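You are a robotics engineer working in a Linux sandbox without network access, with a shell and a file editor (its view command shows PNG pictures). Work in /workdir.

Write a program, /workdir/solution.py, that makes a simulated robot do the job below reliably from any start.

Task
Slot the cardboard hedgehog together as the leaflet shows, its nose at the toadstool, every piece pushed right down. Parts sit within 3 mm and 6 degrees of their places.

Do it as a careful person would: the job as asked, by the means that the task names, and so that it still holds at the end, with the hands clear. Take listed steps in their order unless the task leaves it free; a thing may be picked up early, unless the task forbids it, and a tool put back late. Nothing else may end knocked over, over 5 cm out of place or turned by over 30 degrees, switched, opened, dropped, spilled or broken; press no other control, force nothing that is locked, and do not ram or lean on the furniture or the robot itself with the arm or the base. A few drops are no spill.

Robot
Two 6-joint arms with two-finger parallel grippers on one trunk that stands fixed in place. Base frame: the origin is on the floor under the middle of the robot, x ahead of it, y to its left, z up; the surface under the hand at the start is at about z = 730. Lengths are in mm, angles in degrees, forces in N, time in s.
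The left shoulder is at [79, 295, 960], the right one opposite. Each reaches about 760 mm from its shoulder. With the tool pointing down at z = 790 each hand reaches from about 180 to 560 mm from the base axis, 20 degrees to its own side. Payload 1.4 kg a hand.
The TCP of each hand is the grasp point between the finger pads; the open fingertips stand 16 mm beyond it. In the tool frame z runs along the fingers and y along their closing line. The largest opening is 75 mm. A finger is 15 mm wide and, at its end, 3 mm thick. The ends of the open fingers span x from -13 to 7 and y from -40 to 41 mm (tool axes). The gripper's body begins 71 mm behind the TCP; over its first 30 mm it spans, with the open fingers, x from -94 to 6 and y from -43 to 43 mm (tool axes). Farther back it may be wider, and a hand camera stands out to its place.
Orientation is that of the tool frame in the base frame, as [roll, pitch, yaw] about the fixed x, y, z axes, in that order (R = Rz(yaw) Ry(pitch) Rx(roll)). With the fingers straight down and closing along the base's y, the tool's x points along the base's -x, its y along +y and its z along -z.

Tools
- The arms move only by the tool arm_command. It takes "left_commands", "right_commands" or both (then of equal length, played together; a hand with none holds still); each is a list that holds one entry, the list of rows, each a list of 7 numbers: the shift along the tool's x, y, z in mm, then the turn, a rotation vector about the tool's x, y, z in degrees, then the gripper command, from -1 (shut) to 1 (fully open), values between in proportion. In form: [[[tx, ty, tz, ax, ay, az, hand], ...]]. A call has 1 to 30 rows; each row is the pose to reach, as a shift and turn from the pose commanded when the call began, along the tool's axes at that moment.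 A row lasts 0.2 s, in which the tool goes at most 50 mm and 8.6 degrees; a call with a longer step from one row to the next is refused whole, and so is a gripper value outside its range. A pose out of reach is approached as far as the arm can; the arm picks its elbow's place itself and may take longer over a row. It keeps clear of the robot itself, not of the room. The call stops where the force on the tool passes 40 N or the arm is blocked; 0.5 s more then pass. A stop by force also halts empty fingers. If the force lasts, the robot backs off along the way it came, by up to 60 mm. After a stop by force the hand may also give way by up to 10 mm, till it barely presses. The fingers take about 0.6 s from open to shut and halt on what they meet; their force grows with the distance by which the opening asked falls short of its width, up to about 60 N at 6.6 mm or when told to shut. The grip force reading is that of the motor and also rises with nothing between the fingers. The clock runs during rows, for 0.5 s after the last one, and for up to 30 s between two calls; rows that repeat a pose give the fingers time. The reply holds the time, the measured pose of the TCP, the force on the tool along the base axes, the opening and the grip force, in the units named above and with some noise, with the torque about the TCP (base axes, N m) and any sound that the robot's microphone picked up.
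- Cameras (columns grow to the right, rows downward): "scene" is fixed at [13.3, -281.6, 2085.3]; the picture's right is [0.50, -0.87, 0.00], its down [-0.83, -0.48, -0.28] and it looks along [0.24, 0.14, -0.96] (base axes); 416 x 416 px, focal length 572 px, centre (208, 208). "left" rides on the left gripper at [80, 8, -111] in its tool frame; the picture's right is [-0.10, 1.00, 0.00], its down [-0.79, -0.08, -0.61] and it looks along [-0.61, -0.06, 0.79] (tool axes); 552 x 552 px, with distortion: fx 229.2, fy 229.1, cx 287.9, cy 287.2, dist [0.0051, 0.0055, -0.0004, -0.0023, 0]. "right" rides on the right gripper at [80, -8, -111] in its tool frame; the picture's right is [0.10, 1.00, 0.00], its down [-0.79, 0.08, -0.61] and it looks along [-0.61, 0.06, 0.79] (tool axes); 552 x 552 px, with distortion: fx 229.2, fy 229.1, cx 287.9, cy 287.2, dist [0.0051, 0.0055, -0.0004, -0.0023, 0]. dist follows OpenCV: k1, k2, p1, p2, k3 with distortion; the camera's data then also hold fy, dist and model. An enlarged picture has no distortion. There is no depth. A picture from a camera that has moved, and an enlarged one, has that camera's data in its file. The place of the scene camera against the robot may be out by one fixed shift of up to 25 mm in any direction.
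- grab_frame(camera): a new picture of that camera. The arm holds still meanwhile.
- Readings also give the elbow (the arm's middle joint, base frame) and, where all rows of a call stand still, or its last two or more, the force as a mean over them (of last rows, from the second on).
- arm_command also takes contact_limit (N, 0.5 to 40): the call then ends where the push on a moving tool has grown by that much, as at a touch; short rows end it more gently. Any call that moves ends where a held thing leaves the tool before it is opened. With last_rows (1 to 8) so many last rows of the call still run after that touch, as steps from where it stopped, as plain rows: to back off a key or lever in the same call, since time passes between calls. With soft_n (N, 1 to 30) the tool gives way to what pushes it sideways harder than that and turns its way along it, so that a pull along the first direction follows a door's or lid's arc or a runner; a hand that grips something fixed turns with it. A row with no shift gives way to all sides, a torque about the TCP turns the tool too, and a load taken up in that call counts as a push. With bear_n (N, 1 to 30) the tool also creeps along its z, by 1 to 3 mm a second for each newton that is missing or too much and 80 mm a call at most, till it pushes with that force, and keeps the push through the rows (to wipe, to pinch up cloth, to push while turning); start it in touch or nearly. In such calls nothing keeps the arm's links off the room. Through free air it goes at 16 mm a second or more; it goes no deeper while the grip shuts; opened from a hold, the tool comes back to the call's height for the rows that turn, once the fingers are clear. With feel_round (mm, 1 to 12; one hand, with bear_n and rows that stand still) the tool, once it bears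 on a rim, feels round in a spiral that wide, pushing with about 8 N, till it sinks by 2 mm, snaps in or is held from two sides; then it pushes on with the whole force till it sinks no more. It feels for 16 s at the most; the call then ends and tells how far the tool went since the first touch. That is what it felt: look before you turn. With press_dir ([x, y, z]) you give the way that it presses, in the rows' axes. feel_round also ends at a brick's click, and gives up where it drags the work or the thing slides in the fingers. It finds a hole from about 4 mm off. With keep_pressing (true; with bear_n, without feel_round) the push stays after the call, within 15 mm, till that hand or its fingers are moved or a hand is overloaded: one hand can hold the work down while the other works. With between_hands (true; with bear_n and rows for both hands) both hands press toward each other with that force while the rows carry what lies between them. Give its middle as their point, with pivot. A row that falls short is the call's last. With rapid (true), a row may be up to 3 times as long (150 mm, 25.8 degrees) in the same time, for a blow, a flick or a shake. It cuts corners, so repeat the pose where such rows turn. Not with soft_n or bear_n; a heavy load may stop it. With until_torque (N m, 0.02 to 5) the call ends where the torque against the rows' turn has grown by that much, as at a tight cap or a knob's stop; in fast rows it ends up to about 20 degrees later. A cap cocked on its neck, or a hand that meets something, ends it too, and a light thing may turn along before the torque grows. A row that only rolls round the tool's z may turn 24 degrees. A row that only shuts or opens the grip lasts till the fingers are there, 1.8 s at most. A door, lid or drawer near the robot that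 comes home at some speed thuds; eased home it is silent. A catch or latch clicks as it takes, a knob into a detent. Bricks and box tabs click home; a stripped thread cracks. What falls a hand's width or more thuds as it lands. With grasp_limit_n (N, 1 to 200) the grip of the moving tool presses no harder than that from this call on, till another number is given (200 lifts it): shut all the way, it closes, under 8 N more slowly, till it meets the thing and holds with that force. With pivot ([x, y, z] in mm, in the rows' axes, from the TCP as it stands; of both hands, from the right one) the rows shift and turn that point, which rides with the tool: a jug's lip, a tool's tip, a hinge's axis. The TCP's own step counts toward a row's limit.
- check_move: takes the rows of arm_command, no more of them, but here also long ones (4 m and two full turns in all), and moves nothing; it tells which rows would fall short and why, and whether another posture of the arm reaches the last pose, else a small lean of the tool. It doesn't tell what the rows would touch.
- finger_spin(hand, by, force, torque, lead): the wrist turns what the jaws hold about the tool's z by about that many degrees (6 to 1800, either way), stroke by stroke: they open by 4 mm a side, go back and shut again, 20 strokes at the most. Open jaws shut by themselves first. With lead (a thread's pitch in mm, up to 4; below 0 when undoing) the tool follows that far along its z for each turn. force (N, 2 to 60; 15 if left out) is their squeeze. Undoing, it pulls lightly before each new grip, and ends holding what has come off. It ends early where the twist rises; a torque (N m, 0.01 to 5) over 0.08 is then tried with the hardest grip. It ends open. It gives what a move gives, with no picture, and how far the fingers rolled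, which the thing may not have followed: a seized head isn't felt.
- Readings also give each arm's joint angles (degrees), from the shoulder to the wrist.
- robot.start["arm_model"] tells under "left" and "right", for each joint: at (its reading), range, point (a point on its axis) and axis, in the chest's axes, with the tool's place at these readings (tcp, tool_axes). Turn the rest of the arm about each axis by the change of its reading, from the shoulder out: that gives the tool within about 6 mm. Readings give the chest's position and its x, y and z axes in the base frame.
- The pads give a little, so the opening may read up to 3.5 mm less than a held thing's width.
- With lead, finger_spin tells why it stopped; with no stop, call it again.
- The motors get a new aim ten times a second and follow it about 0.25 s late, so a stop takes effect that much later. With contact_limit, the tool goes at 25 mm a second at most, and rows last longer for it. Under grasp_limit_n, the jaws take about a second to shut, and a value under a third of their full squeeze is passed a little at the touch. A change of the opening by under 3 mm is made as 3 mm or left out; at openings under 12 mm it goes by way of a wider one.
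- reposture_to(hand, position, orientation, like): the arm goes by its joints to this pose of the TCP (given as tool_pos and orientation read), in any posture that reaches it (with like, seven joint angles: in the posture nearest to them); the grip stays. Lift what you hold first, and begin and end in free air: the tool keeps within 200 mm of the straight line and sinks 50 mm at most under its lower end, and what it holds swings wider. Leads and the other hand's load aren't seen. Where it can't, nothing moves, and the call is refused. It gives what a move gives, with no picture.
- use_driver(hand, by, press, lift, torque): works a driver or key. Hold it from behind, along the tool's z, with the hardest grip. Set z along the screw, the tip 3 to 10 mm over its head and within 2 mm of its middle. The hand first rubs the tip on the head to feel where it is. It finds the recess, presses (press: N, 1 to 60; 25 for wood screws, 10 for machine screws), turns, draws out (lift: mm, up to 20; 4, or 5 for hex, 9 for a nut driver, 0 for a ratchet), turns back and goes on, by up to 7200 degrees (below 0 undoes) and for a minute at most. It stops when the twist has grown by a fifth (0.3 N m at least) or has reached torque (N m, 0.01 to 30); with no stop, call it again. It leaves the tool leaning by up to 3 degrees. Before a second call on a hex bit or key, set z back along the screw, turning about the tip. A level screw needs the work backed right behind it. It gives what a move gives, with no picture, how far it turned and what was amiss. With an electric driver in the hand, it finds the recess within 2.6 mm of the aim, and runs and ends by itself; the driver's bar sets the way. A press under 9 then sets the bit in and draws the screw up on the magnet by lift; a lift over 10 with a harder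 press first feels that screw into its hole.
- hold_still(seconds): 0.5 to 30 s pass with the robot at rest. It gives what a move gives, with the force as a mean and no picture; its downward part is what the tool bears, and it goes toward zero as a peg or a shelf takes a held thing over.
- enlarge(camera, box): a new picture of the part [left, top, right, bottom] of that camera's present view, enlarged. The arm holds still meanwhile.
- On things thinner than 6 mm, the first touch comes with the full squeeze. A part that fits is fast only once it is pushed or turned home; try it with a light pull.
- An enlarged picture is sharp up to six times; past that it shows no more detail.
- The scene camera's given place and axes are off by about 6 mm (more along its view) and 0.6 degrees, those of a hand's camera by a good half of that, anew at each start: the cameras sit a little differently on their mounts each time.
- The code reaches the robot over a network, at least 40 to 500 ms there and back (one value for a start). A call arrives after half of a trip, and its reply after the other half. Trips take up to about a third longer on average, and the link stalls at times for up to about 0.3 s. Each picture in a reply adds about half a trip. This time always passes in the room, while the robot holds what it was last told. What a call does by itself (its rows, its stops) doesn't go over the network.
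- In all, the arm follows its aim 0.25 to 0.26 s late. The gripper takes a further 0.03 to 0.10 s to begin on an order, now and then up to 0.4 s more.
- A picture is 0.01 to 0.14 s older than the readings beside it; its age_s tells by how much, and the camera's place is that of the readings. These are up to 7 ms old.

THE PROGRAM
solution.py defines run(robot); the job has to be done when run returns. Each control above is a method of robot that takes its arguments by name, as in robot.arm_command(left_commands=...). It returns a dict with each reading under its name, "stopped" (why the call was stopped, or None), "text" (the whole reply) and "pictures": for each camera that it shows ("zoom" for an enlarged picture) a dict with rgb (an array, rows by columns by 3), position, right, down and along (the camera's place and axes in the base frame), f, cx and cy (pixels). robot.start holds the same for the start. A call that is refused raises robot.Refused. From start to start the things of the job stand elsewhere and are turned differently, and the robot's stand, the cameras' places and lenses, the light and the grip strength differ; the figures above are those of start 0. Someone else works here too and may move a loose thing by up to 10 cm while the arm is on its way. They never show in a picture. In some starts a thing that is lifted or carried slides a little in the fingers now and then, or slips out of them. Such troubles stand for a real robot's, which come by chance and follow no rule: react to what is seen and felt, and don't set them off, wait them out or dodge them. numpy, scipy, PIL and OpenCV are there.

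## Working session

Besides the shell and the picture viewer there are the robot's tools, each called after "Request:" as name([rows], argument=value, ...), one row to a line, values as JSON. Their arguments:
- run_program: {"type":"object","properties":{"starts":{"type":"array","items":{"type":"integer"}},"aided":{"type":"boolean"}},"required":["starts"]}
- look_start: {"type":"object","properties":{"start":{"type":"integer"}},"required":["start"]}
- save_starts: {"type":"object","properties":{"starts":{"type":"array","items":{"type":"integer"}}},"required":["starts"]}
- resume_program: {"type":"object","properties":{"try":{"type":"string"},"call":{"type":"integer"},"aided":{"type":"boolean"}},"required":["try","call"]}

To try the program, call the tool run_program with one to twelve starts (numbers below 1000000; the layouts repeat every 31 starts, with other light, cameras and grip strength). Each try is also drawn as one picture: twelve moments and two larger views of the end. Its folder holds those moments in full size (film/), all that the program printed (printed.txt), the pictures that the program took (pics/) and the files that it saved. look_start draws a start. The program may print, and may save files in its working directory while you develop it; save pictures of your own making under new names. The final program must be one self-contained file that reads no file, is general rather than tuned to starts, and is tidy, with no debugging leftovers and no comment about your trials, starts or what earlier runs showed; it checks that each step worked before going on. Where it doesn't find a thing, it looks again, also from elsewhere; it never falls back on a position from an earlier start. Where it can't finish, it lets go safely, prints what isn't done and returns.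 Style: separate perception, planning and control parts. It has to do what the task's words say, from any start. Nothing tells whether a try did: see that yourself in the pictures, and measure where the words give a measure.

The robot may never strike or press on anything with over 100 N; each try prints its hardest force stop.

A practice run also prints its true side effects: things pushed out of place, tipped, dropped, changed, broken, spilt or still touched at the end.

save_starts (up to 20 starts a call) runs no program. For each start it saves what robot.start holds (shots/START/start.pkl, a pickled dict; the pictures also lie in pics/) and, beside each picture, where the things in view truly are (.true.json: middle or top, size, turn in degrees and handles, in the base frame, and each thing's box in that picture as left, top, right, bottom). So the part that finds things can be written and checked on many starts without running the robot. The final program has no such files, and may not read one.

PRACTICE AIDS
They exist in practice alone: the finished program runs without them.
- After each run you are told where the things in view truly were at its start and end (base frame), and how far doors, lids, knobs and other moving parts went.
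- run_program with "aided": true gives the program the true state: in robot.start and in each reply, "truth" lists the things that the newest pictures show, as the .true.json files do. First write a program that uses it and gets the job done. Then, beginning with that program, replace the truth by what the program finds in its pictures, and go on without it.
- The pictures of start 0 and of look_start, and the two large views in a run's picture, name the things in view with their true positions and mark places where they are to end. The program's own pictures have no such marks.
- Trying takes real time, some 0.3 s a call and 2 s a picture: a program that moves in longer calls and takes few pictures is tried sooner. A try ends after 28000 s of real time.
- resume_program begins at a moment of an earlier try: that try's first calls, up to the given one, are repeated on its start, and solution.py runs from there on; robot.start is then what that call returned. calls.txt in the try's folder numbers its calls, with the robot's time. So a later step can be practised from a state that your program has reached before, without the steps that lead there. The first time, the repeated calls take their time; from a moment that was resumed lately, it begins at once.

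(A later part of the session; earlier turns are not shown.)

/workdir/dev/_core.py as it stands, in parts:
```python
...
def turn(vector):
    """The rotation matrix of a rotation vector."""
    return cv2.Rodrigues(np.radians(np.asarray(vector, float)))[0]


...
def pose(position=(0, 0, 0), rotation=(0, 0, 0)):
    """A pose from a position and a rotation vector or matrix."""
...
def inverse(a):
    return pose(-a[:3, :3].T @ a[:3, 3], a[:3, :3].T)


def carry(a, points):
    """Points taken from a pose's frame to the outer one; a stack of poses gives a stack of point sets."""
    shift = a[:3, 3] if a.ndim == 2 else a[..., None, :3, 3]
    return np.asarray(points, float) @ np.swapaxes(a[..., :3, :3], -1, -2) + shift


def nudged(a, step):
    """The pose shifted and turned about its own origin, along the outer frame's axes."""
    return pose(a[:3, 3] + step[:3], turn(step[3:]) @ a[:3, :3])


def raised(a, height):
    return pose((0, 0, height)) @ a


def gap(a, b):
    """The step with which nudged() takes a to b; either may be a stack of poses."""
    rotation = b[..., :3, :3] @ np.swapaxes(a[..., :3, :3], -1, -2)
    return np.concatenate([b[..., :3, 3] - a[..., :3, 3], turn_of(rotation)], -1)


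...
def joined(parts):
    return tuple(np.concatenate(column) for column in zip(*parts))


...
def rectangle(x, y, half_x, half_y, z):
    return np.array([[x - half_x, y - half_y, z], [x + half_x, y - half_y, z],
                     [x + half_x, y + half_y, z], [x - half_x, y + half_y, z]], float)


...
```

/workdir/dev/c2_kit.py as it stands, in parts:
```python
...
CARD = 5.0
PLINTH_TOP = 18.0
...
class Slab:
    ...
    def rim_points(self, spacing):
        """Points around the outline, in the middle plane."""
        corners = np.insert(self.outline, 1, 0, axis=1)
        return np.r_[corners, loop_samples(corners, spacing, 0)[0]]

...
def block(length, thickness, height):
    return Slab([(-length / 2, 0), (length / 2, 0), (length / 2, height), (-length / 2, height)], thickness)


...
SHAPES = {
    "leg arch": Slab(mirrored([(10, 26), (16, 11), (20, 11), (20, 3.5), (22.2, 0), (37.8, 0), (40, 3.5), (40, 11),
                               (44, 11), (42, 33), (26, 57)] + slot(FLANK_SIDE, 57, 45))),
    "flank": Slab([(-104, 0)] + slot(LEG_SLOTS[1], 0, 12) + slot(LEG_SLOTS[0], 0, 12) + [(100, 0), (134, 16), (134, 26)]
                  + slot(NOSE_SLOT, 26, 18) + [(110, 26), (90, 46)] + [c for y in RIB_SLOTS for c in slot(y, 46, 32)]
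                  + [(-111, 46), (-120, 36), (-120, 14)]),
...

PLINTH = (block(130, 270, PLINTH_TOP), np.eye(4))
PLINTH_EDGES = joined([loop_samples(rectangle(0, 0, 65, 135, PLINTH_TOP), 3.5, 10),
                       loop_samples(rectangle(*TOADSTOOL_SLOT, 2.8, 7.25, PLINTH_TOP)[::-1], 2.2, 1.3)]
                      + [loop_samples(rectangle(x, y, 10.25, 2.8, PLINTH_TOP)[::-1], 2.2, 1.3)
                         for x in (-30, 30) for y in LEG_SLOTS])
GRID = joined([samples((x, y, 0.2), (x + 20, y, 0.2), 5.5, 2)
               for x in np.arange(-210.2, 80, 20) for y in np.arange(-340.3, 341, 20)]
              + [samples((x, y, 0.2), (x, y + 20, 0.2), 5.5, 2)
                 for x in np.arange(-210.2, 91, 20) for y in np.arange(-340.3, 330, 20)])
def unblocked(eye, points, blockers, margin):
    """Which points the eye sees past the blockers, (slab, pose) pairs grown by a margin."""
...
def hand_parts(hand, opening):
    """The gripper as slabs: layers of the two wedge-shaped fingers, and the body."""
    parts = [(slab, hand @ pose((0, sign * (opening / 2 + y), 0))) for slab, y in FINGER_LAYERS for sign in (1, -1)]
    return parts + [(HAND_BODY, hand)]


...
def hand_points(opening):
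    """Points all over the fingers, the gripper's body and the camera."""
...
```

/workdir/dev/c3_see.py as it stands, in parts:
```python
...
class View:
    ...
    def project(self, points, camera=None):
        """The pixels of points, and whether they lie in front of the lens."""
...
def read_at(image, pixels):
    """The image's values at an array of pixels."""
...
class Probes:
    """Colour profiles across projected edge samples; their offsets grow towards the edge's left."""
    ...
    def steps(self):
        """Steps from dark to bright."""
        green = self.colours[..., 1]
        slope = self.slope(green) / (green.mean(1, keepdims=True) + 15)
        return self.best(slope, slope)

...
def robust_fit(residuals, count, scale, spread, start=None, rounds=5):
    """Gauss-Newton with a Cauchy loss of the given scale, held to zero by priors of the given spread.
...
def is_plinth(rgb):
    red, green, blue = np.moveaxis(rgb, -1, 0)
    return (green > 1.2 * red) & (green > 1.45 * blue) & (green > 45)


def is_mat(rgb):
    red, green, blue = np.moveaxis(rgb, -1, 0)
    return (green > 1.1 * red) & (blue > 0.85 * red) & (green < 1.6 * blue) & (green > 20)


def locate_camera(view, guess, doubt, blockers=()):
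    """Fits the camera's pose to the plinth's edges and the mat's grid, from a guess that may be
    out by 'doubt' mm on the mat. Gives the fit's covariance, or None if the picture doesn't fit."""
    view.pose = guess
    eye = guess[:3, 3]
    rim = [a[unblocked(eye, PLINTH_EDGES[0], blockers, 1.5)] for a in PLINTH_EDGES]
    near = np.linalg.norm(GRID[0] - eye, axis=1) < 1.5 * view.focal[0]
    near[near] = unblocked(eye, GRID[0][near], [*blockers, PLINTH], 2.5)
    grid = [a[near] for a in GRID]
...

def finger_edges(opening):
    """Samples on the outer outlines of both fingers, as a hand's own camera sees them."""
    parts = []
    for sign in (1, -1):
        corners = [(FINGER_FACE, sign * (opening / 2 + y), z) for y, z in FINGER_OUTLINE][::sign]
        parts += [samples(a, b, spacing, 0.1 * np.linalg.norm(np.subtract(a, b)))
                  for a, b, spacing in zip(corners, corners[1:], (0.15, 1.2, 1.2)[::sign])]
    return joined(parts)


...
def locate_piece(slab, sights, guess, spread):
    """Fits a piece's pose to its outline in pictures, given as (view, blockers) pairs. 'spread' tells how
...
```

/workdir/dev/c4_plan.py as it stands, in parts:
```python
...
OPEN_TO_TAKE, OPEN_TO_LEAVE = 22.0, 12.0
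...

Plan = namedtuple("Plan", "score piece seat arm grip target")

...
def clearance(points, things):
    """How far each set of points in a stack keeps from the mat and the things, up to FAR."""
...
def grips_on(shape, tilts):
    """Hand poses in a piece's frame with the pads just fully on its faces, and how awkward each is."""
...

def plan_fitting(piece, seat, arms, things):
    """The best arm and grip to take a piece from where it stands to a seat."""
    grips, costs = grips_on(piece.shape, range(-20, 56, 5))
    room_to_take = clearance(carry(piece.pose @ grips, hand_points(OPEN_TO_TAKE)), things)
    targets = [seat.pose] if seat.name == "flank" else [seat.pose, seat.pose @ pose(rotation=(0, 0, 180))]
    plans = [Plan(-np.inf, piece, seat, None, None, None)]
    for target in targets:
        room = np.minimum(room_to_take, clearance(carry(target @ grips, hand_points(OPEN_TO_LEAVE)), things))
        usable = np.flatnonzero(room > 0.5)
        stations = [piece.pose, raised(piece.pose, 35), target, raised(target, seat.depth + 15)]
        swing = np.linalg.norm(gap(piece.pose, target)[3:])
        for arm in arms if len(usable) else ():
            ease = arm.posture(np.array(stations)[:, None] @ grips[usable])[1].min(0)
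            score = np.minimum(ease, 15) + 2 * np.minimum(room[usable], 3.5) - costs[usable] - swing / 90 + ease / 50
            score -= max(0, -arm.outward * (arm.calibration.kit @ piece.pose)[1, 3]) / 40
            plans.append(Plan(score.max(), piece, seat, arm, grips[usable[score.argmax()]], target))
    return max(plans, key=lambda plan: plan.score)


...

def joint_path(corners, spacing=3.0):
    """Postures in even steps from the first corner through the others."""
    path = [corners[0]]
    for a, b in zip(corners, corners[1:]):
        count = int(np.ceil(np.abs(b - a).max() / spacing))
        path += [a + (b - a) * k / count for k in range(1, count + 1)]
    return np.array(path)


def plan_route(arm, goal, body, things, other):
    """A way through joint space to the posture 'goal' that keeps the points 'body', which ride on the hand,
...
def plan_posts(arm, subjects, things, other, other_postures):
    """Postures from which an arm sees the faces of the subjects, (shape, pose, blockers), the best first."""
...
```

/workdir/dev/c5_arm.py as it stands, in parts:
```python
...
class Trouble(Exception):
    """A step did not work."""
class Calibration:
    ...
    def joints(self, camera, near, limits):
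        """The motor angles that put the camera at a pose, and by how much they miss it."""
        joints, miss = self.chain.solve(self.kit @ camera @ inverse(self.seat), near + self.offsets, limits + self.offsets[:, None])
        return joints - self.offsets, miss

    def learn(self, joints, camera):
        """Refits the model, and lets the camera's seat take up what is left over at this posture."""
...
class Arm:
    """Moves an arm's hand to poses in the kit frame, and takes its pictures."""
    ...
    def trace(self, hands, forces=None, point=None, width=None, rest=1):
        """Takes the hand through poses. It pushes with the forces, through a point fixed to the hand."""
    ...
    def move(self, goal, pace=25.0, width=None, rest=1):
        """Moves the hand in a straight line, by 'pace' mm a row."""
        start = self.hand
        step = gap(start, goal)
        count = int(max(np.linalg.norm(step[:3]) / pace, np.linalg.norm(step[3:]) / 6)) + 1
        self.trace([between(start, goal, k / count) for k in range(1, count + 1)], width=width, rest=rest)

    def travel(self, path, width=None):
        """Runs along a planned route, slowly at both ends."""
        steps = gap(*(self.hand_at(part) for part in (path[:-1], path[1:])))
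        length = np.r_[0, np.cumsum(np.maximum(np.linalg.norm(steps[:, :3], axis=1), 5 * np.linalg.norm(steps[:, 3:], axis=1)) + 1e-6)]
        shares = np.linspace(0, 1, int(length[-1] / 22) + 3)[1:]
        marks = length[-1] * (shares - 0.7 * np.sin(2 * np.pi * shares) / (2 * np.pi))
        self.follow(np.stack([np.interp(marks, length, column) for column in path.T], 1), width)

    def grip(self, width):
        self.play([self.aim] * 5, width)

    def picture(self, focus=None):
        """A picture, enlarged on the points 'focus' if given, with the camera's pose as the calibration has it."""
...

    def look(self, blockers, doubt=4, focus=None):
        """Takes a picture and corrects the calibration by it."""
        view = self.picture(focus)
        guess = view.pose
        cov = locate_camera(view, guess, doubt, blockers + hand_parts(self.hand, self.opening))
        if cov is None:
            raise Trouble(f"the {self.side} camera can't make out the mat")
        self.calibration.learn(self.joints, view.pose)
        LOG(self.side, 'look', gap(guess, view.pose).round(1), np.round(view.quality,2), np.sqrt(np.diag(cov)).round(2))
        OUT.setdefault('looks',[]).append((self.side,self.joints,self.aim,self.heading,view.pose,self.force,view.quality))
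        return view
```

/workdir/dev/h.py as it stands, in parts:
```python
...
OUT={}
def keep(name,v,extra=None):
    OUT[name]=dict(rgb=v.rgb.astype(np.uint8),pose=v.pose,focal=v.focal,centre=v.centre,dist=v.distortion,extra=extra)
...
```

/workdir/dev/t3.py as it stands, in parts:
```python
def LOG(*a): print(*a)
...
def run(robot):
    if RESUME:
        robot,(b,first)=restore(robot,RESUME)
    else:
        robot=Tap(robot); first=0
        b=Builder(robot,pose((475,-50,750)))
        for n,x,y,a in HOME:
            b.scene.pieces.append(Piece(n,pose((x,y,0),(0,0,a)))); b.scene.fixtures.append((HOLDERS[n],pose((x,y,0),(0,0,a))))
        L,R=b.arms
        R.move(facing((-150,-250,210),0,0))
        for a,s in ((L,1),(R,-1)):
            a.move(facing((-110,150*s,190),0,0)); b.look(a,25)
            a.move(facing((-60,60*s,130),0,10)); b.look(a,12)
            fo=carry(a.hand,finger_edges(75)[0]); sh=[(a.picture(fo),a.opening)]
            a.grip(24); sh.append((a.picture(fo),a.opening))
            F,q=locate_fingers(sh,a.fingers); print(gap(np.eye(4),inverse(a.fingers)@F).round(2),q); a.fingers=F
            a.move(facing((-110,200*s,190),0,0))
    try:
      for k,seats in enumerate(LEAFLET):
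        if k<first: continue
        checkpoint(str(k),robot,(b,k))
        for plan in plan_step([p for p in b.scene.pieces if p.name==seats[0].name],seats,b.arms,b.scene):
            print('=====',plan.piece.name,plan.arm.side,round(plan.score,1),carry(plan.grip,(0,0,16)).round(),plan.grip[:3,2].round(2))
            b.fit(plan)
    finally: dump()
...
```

```bash
cd /workdir
python3 - <<'E'
def sub(f,a,b):
    s=open(f).read(); assert a in s,(f,a); open(f,'w').write(s.replace(a,b))
K='/workdir/dev/c2_kit.py';S='/workdir/dev/c3_see.py';A='/workdir/dev/c5_arm.py';B='/workdir/dev/c6_build.py';P='/workdir/dev/c4_plan.py'
sub(K,'PLINTH = (block(130, 270, PLINTH_TOP), np.eye(4))','PLINTH = block(130, 270, PLINTH_TOP)')
s=open(S).read(); i=s.index('def locate_camera'); j=s.index('def finger_edges')
s=s[:i]+'''Fix = namedtuple("Fix", "plinth spread rim grid")


def slid(place, step):
    """A pose shifted by step[:2] on the mat and turned by step[2]."""
    return nudged(place, np.array([step[0], step[1], 0, 0, 0, step[2]]))


def locate_camera(view, doubt, plinth, spread, blockers):
    """Fits the view's pose to the mat's grid and the plinth's edges, and the plinth's pose along with it.
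    The view may be out by 'doubt' mm on the mat, the plinth by the standard errors 'spread' (x, y, turn).
    Gives the plinth's pose and spread, and the counts of (expected, well fitting) samples on its rim and the grid."""
    guess, eye = view.pose, view.pose[:3, 3]
    rim = [a[unblocked(eye, carry(plinth, PLINTH_EDGES[0]), blockers, 1.5 + spread[0])] for a in PLINTH_EDGES]
    near = np.linalg.norm(GRID[0] - eye, axis=1) < min(1.7 * view.focal[0], 520)
    near[near] = unblocked(eye, GRID[0][near], [*blockers, (PLINTH, plinth)], 2.5)
    grid = [a[near] for a in GRID]
    to_pixels = view.focal[0] / max(eye[2], 150)
    reaches = [r for r in (30, 18, 10, 6, 3.5) if r < 1.6 * doubt + 3 * spread[0]] + [2.2, 1.3]
    priors = np.r_[np.array([1, 1, 1, 0.25, 0.25, 0.25]) * max(doubt, 2) / 3, spread]
    step = np.zeros(9)
    for reach in reaches:
        place = slid(plinth, step[6:])
        edges = Probes(view, carry(place, rim[0]), rim[1] @ place[:3, :3].T, max(reach * to_pixels, 2))
        found, strength = edges.steps()
        good = (strength > 0.035) & is_plinth(read_at(view.smooth, found + 3 * edges.normal))
        on_rim, seen = rim[0][edges.index][good], [(found[good], edges.normal[good])]
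        wanted = slice(None) if min(reach, doubt) < 9 else slice(0)
        lines = Probes(view, grid[0][wanted], grid[1][wanted], max(min(reach, doubt, 6) * to_pixels, 2))
        found, strength = lines.lines()
        on_mat = is_mat(read_at(view.smooth, found + 2 * lines.normal)) & is_mat(read_at(view.smooth, found - 2 * lines.normal))
        good = (strength > 0.008) & on_mat
        on_grid = lines.points[good]
        found, normal = joined(seen + [(found[good], lines.normal[good])])
        step, r, covariance = robust_fit(
            lambda s: ((view.project(np.r_[carry(slid(plinth, s[6:]), on_rim), on_grid], nudged(guess, s[:6]))[0] - found) * normal).sum(1),
            9, max(0.3, reach * to_pixels / 7), priors, step)
        view.pose = nudged(guess, step[:6])
    fits = np.abs(r) < 0.6
    return Fix(slid(plinth, step[6:]), np.sqrt(np.diag(covariance)[6:]),
               (len(edges.index), fits[:len(on_rim)].sum()), (on_mat.sum(), fits[len(on_rim):].sum()))


'''+s[j:]
open(S,'w').write(s)
s=open(A).read(); i=s.index('    def look(self')
s=s[:i]
open(A,'w').write(s)
sub(P,'''Plan = namedtuple("Plan", "score piece seat arm grip target")''','''Plan = namedtuple("Plan", "score piece seat arm grip")''')
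s=open(P).read(); i=s.index('def plan_fitting'); j=s.index('def joint_path')
s=s[:i]+'''def plan_fitting(piece, seat, plinth, arms, things):
    """The best arm and grip to take a piece from where it stands to a seat, either way round if it is symmetric."""
    grips, costs = grips_on(piece.shape, range(-20, 56, 5))
    room_to_take = clearance(carry(piece.pose @ grips, hand_points(OPEN_TO_TAKE)), things)
    ways = [seat] if seat.name == "flank" else [seat, seat._replace(pose=seat.pose @ pose(rotation=(0, 0, 180)))]
    plans = [Plan(-np.inf, piece, seat, None, None)]
    for way in ways:
        target = plinth @ way.pose
        room = np.minimum(room_to_take, clearance(carry(target @ grips, hand_points(OPEN_TO_LEAVE)), things))
        usable = np.flatnonzero(room > 0.5)
        stations = [piece.pose, raised(piece.pose, 35), target, raised(target, seat.depth + 15)]
        swing = np.linalg.norm(gap(piece.pose, target)[3:])
        for arm in arms if len(usable) else ():
            ease = arm.posture(np.array(stations)[:, None] @ grips[usable])[1].min(0)
            across = max(0, -arm.outward * (arm.calibration.kit @ piece.pose)[1, 3])
            score = np.minimum(ease, 15) + ease / 50 + 2 * np.minimum(room[usable], 3.5) - costs[usable] - swing / 90 - across / 40
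            plans.append(Plan(score.max(), piece, way, arm, grips[usable[score.argmax()]]))
    return max(plans, key=lambda plan: plan.score)


def plan_step(pieces, seats, arms, scene):
    """Shares out the pieces of one step of the leaflet among its seats."""
    table = {}
    for k, seat in enumerate(seats):
        earlier = [(SHAPES[s.name], scene.plinth @ s.pose) for s in seats[:k]]
        for piece in pieces:
            table[piece, k] = plan_fitting(piece, seat, scene.plinth, arms, scene.things(but=piece) + earlier)
    choices = [[table[piece, k] for k, piece in enumerate(order)] for order in permutations(pieces, min(len(pieces), len(seats)))]
    return max(choices, key=lambda plans: min(p.score for p in plans) + 0.1 * sum(p.score for p in plans))


'''+s[j:]
open(P,'w').write(s)
E
cat > dev/c6_build.py <<'E'

# ======================================================================================
# Control: the job
# ======================================================================================

AROUND_PLINTH = rectangle(-15, 0, 85, 140, 10)
LEAN = 8.0


class Piece:
    def __init__(self, name, place):
        self.name, self.shape, self.pose = name, SHAPES[name], place
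        self.seated = False


class Scene:
    """What is known of the things on the mat. The plinth is loose, and the seated pieces move with it."""

    def __init__(self):
        self.pieces, self.holders = [], []
        self.plinth, self.plinth_spread = np.eye(4), np.array([0.2, 0.2, 0.1])

    def on_mat(self, but=None):
        return self.holders + [(piece.shape, piece.pose) for piece in self.pieces if piece is not but]

    def things(self, but=None):
        return [(PLINTH, self.plinth)] + self.on_mat(but)

    def move_plinth(self, place, spread):
        for piece in self.pieces:
            if piece.seated:
                piece.pose = place @ inverse(self.plinth) @ piece.pose
        self.plinth, self.plinth_spread = place, np.hypot(spread, [0.08, 0.08, 0.04])

    def doubt_plinth(self, distance):
        self.plinth_spread = np.hypot(self.plinth_spread, np.array([1, 1, 0.4]) * distance)


class Builder:
    def __init__(self, robot, kit):
        self.arms = [Arm(robot, side, kit) for side in ("left", "right")]
        self.scene = Scene()

    def other(self, arm):
        return self.arms[arm is self.arms[0]]

    def hands(self):
        return [part for arm in self.arms for part in hand_parts(arm.hand, arm.opening)]

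    def look(self, arm, doubt=4, focus=None):
        """Takes a picture, and corrects the arm's calibration and the plinth's place by it."""
        scene, view = self.scene, arm.picture(focus)
        guess = view.pose
        fix = locate_camera(view, doubt, scene.plinth, scene.plinth_spread, scene.on_mat() + self.hands())
        LOG(arm.side, 'look', gap(guess, view.pose).round(1), np.array(fix.rim), np.array(fix.grid), gap(np.eye(4), fix.plinth)[[0,1,5]].round(2), fix.spread.round(2))
        OUT.setdefault('looks',[]).append((arm.side,arm.joints,arm.aim,arm.heading,view.pose,arm.force,fix.rim,fix.grid))
        arm.calibration.learn(arm.joints, view.pose)
        scene.move_plinth(fix.plinth, fix.spread)
        return view

    def look_at_plinth(self, arm, doubt=4):
        return self.look(arm, doubt, carry(self.scene.plinth, AROUND_PLINTH))

    def go(self, arm, posture, width=None, piece=None):
        """Takes an arm to a posture, round the things and the other arm."""
        body = hand_points(max(arm.opening, width or 0))
        if piece:
            body = np.r_[body, carry(inverse(arm.hand) @ piece.pose, piece.shape.rim_points(5))]
        path = plan_route(arm, posture, body, self.scene.things(but=piece), self.other(arm))
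        if path is None:
            raise Trouble(f"the {arm.side} arm finds no free way")
        arm.travel(path, width)

    def measure(self, piece, arms, spread):
        """Refines a piece's pose by close-ups; gives the share of its outline that each showed."""
        corners = carry(piece.pose, piece.shape.rim_points(20))
        sights = [(arm.picture(corners), self.scene.things(but=piece) + self.hands()) for arm in arms]
        before = piece.pose
        piece.pose, error, shares = locate_piece(piece.shape, sights, piece.pose, spread)
        LOG('measure', piece.name, gap(before, piece.pose).round(1), error.round(2), np.round(shares, 2))
        for k,(v,bl) in enumerate(sights): keep(f'{len(OUT):03d}_{piece.name}',v,(piece.name,piece.pose))
        return shares


class Fitting:
    """The way of one piece from its holder to its seat: one arm carries it while the other watches."""

    def __init__(self, builder, plan):
        self.builder, self.scene = builder, builder.scene
        self.piece, self.seat, self.arm, self.grip = plan.piece, plan.seat, plan.arm, plan.grip
        self.watcher = builder.other(plan.arm)

    @property
    def target(self):
        return self.scene.plinth @ self.seat.pose

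    def offset(self):
        """Where the held piece is in its seat's frame, as the hand tells it."""
        self.piece.pose = self.arm.hand @ inverse(self.grip)
        return gap(np.eye(4), inverse(self.target) @ self.piece.pose)

    def sense(self, doubt=4):
        self.offset()
        self.builder.look(self.arm, doubt)
        LOG('  at', self.offset().round(1), self.arm.force)
        return self.offset()

    def steer(self, keys):
        """Takes the held piece through (pose, force) pairs in its seat's frame."""
        self.arm.trace([self.target @ place @ self.grip for place, _ in keys],
                       [self.target[:3, :3] @ force for _, force in keys], inverse(self.grip)[:3, 3])
        LOG('  steered', self.offset().round(1), self.arm.force)
        return self.offset()

    def post_watcher(self, sweep):
        """Stands the idle arm where it sees the piece go in and keeps clear of the working arm's postures 'sweep'."""
        watcher, shape, things = self.watcher, self.piece.shape, self.scene.things(but=self.piece)
        hover = raised(self.target, self.seat.depth + 16)
        subjects = [(shape, hover, things + hand_parts(hover @ self.grip, CARD)), (shape, self.target, things)]
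        for posture in plan_posts(watcher, subjects, self.scene.things(), self.arm, sweep)[:6]:
            path = plan_route(watcher, posture, hand_points(watcher.opening), self.scene.things(), self.arm)
            if path is not None:
                watcher.travel(path, width=OPEN_TO_LEAVE)
                LOG('post', watcher.side, watcher.hand[:3,3].round(), watcher.hand[:3,2].round(2), watcher.joints.round())
                return True
        return False

    def take(self):
        """Picks the piece out of its holder."""
        builder, arm, piece = self.builder, self.arm, self.piece
        builder.go(arm, arm.posture(raised(piece.pose, 45) @ self.grip)[0], OPEN_TO_TAKE)
        builder.look(arm, 8)
        builder.measure(piece, [arm], [2, 2, 0.3, 1.5, 0.3, 1.5])
        arm.move(raised(piece.pose, 8) @ self.grip, pace=10)
        builder.look(arm)
        arm.move(piece.pose @ self.grip, pace=4)
        arm.grip(0)
        if not 2.5 < arm.opening < 6.5:
            raise Trouble(f"the fingers missed the {piece.name}")
        builder.look(arm)
        LOG('took', gap(self.grip, inverse(piece.pose) @ arm.hand).round(1), arm.opening)
        self.grip = held_flat(inverse(piece.pose) @ arm.hand)
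        arm.move(raised(arm.hand, 25), pace=5)
        self.offset()

    def check_grip(self, doubt):
        """Measures how the piece sits in the fingers, and where the plinth is."""
        self.scene.doubt_plinth(1.0)
        self.builder.look_at_plinth(self.watcher, doubt)
        self.sense(doubt)
        self.builder.measure(self.piece, [self.watcher, self.arm], [2, 0.5, 2, 0.3, 2, 0.3])
        self.grip = inverse(self.piece.pose) @ self.arm.hand

    def enter_tabs(self):
        """Tabs have no lead-in across the card. So the piece leans, dips one edge into the slot, slides that
        edge on to the slot's wall, where it drops in, and only then stands up."""
        depth, body, things = self.seat.depth, hand_points(CARD), self.scene.things(but=self.piece)

        def leaning(way, y, z, lean=LEAN):
            return pose((0, y, z), (-way * lean, 0, 0))

        def room(way):
            hand = self.target @ leaning(way, 0, depth - 4) @ self.grip
            ease = self.arm.posture(hand)[1]
            return clearance(carry(hand, body), things) + min(ease, 10) + ease / 100

        way = max((1, -1), key=room)
        self.arm.move(self.target @ leaning(way, -2 * way, depth + 5) @ self.grip, pace=4)
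        self.sense()
        at = self.steer([(leaning(way, -2 * way, depth + z), (0, 0, push)) for z, push in ((3, 0), (1, 0), (0, -1), (0, -1.5))]
                        + [(leaning(way, way * (4 * k - 2), depth - 2 * k), (0, 0.5 * way * k, -1.5)) for k in (0.25, 0.5, 0.75, 1)])
        for push in np.arange(1.0, 3.1, 0.6):
            if at[2] < depth - 2.5:
                break
            at = self.steer([(leaning(way, 2 * way, depth - 2), (0, way * (push + extra), -1.5)) for extra in (-0.3, 0)])
        else:
            return at
        return self.steer([(leaning(way, at[1] - way * k, at[2] * (1 - k), LEAN * (1 - k)), (0, 0, -2 - k))
                           for k in np.linspace(0.1, 1, 6)])

    def enter_slots(self):
        """Crossing slots have flared mouths, which guide the piece on its way straight down."""
        depth = self.seat.depth
        self.arm.move(raised(self.target, depth + 5) @ self.grip, pace=4)
        self.sense()
        at = self.steer([(pose((0, 0, z)), (0, 0, 0)) for z in np.linspace(depth + 2, depth / 4, 9)])
        if at[2] > depth / 4 + 3:
            at = self.steer([(pose((3 * np.cos(a), 3 * np.sin(a), at[2] - 3)), (0, 0, -1)) for a in np.radians(np.arange(0, 721, 60))]
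                            + [(pose((0, 0, at[2] - 3)), (0, 0, -1))])
        return at

    def push_home(self, at):
        """Pushes the piece down where it has entered; tells whether it sits right down."""
        self.steer([(pose((*at[:2], at[2] * k)), (0, 0, -2)) for k in (0.75, 0.5, 0.25, 0)]
                   + [(pose((*at[:2], 0)), (0, 0, -push)) for push in (4, 7, 7)])
        self.scene.doubt_plinth(2.0)
        at = self.sense()
        self.steer([(pose(at[:3]), (0, 0, -push)) for push in (4, 2, 1)])
        return at[2] < 1.2 and np.abs(at[:2]).max() < 2.5

    def let_go(self):
        things = self.scene.things(but=self.piece)
        width = max((OPEN_TO_LEAVE, 16, 20), key=lambda w: min((w - CARD) / 2, clearance(carry(self.arm.hand, hand_points(w)), things)))
        self.arm.grip(width)
        self.arm.move(raised(self.arm.hand, 45), pace=7)
        self.piece.pose, self.piece.seated = self.target, True
        self.scene.doubt_plinth(1.0)
        self.builder.look_at_plinth(self.watcher)
        self.builder.measure(self.piece, [self.watcher], [1, 1, 2, 1, 1, 0.5])

    def run(self):
        builder, arm, piece, depth = self.builder, self.arm, self.piece, self.seat.depth
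        stations = [piece.pose, raised(piece.pose, 60), raised(self.target, depth + 40), self.target]
        stations = arm.posture(np.array(stations) @ self.grip)[0]
        posted = self.post_watcher(joint_path([arm.joints, stations[1], *stations], 8))
        if not posted:
            builder.go(self.watcher, self.watcher.parking)
        self.take()
        builder.go(arm, arm.posture(raised(self.target, depth + 16) @ self.grip)[0], piece=piece)
        if not posted and not self.post_watcher(joint_path([arm.joints, stations[-1]], 8)):
            raise Trouble("there is no place to watch from")
        for attempt in range(4):
            self.check_grip(8)
            at = self.enter_tabs() if self.seat.pose[2, 3] < PLINTH_TOP else self.enter_slots()
            if at[2] < depth / 2 and self.push_home(at):
                return self.let_go()
            LOG('RETRY')
            self.scene.doubt_plinth(3.0)
            arm.move(raised(arm.hand, depth + 14 - self.offset()[2]), pace=4)
        raise Trouble(f"the {piece.name} won't go in")


def held_flat(grip):
    """The grip with the piece lying flat between the pads."""
    across = grip[:3, 1] * np.sign(grip[1, 1])
    return pose(grip[:3, 3] * (1, 0, 1), turn(np.degrees(np.cross(across, (0, 1, 0)))) @ grip[:3, :3])

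E
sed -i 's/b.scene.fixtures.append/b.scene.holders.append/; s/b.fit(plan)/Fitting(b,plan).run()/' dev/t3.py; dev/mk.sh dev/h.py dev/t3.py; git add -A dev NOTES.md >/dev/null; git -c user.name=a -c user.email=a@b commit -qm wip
```

```text
bash: git: command not found
bash: git: command not found
```

Request:
run_program(starts=[5])

```text
start 5: the program crashed; ended at 623 s after 411 calls; force stops 0; side effects: hog nose is still touched; hog legs does not stay where it was left; picture: runs/016_start5/film.png
truly, at the start (base frame, mm): leg arch middle [500.0, 260.0, 778.0], turned -90.0 degrees; leg arch middle [500.0, -360.0, 778.0], turned -90.0 degrees; hedgehog flank middle [350.0, -43.0, 773.0], turned -90.0 degrees; hedgehog flank middle [295.0, -43.0, 773.0], turned -90.0 degrees; yellow spiny rib middle [500.0, 170.0, 777.0], turned -90.0 degrees; orange spiny rib middle [500.0, 125.0, 781.0], turned -90.0 degrees; red spiny rib middle [335.0, 215.0, 785.0], turned -90.0 degrees; brown spiny rib middle [335.0, 125.0, 788.0], turned -90.0 degrees; brown spiny rib middle [335.0, -315.0, 788.0], turned -90.0 degrees; red spiny rib middle [335.0, -225.0, 785.0], turned -90.0 degrees; orange spiny rib middle [500.0, -270.0, 781.0], turned -90.0 degrees; yellow spiny rib middle [335.0, -270.0, 777.0], turned -90.0 degrees; ear piece middle [500.0, 215.0, 775.0], turned -90.0 degrees; nose piece middle [500.0, -225.0, 767.0], turned -90.0 degrees; card apple middle [335.0, -360.0, 783.0], turned 0.0 degrees; card toadstool middle [335.0, 260.0, 776.0], turned 0.0 degrees
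truly, at the end (base frame, mm): leg arch middle [471.0, -5.0, 792.0], turned -90.0 degrees; leg arch middle [475.0, -92.0, 770.0], turned 112.0 degrees; hedgehog flank middle [480.0, -47.0, 814.0], turned -88.0 degrees; hedgehog flank middle [458.0, -46.0, 813.0], turned -88.0 degrees; yellow spiny rib middle [467.0, -1.0, 842.0], turned -90.0 degrees; orange spiny rib middle [468.0, -24.0, 842.0], turned -90.0 degrees; red spiny rib middle [468.0, -48.0, 841.0], turned -90.0 degrees; brown spiny rib middle [468.0, -71.0, 841.0], turned -90.0 degrees; brown spiny rib middle [469.0, -94.0, 836.0], turned -90.0 degrees; red spiny rib middle [470.0, -115.0, 828.0], turned -89.0 degrees; orange spiny rib middle [470.0, -137.0, 820.0], turned -89.0 degrees; yellow spiny rib middle [471.0, -159.0, 811.0], turned -89.0 degrees; ear piece middle [500.0, 215.0, 775.0], turned -90.0 degrees; nose piece middle [466.0, 69.0, 838.0], turned -90.0 degrees; card apple middle [335.0, -360.0, 783.0], turned 0.0 degrees; card toadstool middle [335.0, 260.0, 776.0], turned 0.0 degrees
 2.4 -1.3  6.   0.2 -0.3 -0. ] [-5.1, -4.5, 2.1]
  steered [ -7.8   0.5 -18.6   0.4   2.9   0.9] [0.5, 0.8, 1.9]
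right look [ 0.4  0.8  0.1  0.2 -0.3  0. ] [60 54] [238 197] [-0.69 -1.25  0.26] [0.07 0.07 0.04]
  at [ -6.5   1.4 -17.5   0.6   2.6   0.6] [0.5, 0.8, 1.9]
  steered [ -3.4   6.1 -16.2   1.1  -0.9   0.1] [4.5, 4.4, -0.7]
RETRY
left look [-0.   0.2  0.  -0.  -0.   0. ] [117 117] [238 224] [-0.81 -1.13  0.21] [0.06 0.06 0.04]
right look [ 0.8 -1.7 -0.6 -0.4  0.2 -0.3] [66 66] [192 172] [-0.82 -1.44  0.2 ] [0.07 0.06 0.03]
  at [-5.  -2.3 24.6 -0.7  0.  -0.5] [2.4, 1.8, -1.9]
measure nose [-0.   0.1  0.2 -0.1  0.1  0.3] [0.04 0.05 0.05 0.17 0.18 0.14] [0.62 0.33]
right look [-1.4  0.8  0.4  0.1  0.1  0.3] [60 60] [186 165] [-0.82 -1.65  0.19] [0.08 0.06 0.03]
  at [-2.1 -2.3 24.1 -0.6  0.6  0.2] [-1.5, -0.3, 0.1]
  steered [-0.2  1.5  6.8  0.3 -0.3  0.1] [0.4, 0.8, 0.2]
  steered [ -9.9   1.2 -19.1  -0.7   2.3   0.9] [1.7, 1.8, 3.0]
right look [ 0.9  0.4  0.2  0.2 -0.3 -0.1] [59 54] [247 208] [-1.17 -1.96  0.35] [0.07 0.07 0.04]
  at [ -8.2   2.  -18.   -0.4   2.1   0.6] [1.7, 1.8, 3.0]
  steered [ -4.5   5.9 -16.7   1.   -0.9   0.1] [2.2, 1.1, 0.1]
RETRY
left look [ 0.  -0.  -0.1 -0.  -0.   0. ] [115 115] [236 223] [-1.27 -1.54  0.34] [0.07 0.06 0.04]
right look [ 0.6 -1.3 -0.8 -0.3  0.2 -0.2] [71 71] [203 178] [-1.24 -1.87  0.34] [0.07 0.06 0.03]
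  at [-6.6 -2.1 23.5 -0.7  0.  -0.3] [0.5, 0.0, -1.6]
measure nose [ 0.  -0.   0.2 -0.2 -0.   0.1] [0.04 0.05 0.05 0.16 0.18 0.13] [0.64 0.31]
right look [-1.3  0.8  0.5  0.1  0.1  0.2] [61 61] [189 168] [-1.22 -2.05  0.33] [0.07 0.06 0.03]
  at [-1.6 -1.9 22.8 -0.6  0.5  0.2] [2.0, 1.4, 0.9]
  steered [ 0.   1.2  7.   0.3 -0.3  0. ] [0.0, -0.7, 1.4]
  steered [ -9.4   1.7 -18.   -0.2   2.4   0.9] [2.8, 1.3, 2.7]
right look [ 1.3  0.2  0.4  0.2 -0.3 -0.1] [59 53] [244 200] [-1.25 -1.99  0.38] [0.07 0.07 0.04]
  at [ -7.9   1.8 -16.5  -0.    2.1   0.6] [2.8, 1.3, 2.7]
  steered [ -4.3   5.2 -14.9   0.8  -1.    0.2] [1.5, 0.3, 0.7]
RETRY
Traceback (most recent call last):
  File "solution.py", line 1232, in run
    Fitting(b,plan).run()
    ~~~~~~~~~~~~~~~~~~~^^
  File "solution.py", line 1157, in run
    raise Trouble(f"the {piece.name} won't go in")
<run_path>.Trouble: the nose won't go in
```

```bash
cd /workdir && ls && wc -l dev/*.py && ls runs
```

```text
__pycache__
dev
pics
runs
shots
solution.py
start0
  1078 dev/_core.py
    86 dev/ba.py
    44 dev/ba1.py
    25 dev/base0.py
   146 dev/c1_geom.py
   164 dev/c2_kit.py
   282 dev/c3_see.py
   150 dev/c4_plan.py
   185 dev/c5_arm.py
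   237 dev/c6_build.py
    24 dev/camlib.py
    41 dev/h.py
    20 dev/id1.py
    15 dev/id2.py
    29 dev/kin.py
    13 dev/mont.py
   115 dev/old_arm.py
    64 dev/reach.py
     8 dev/show.py
    45 dev/t1.py
    31 dev/t2.py
    29 dev/t3.py
    51 dev/t_shapes.py
    43 dev/util.py
    25 dev/v1.py
    21 dev/v2.py
    10 dev/v3.py
    31 dev/v4.py
    10 dev/v5.py
    16 dev/v6.py
    16 dev/v7.py
  3054 total
002_start0
004_start5
005_start5
006_start5
007_start7
008_start5
009_start5
010_start5
011_start5
012_start5
013_start5
014_start5
015_start5
016_start5
```

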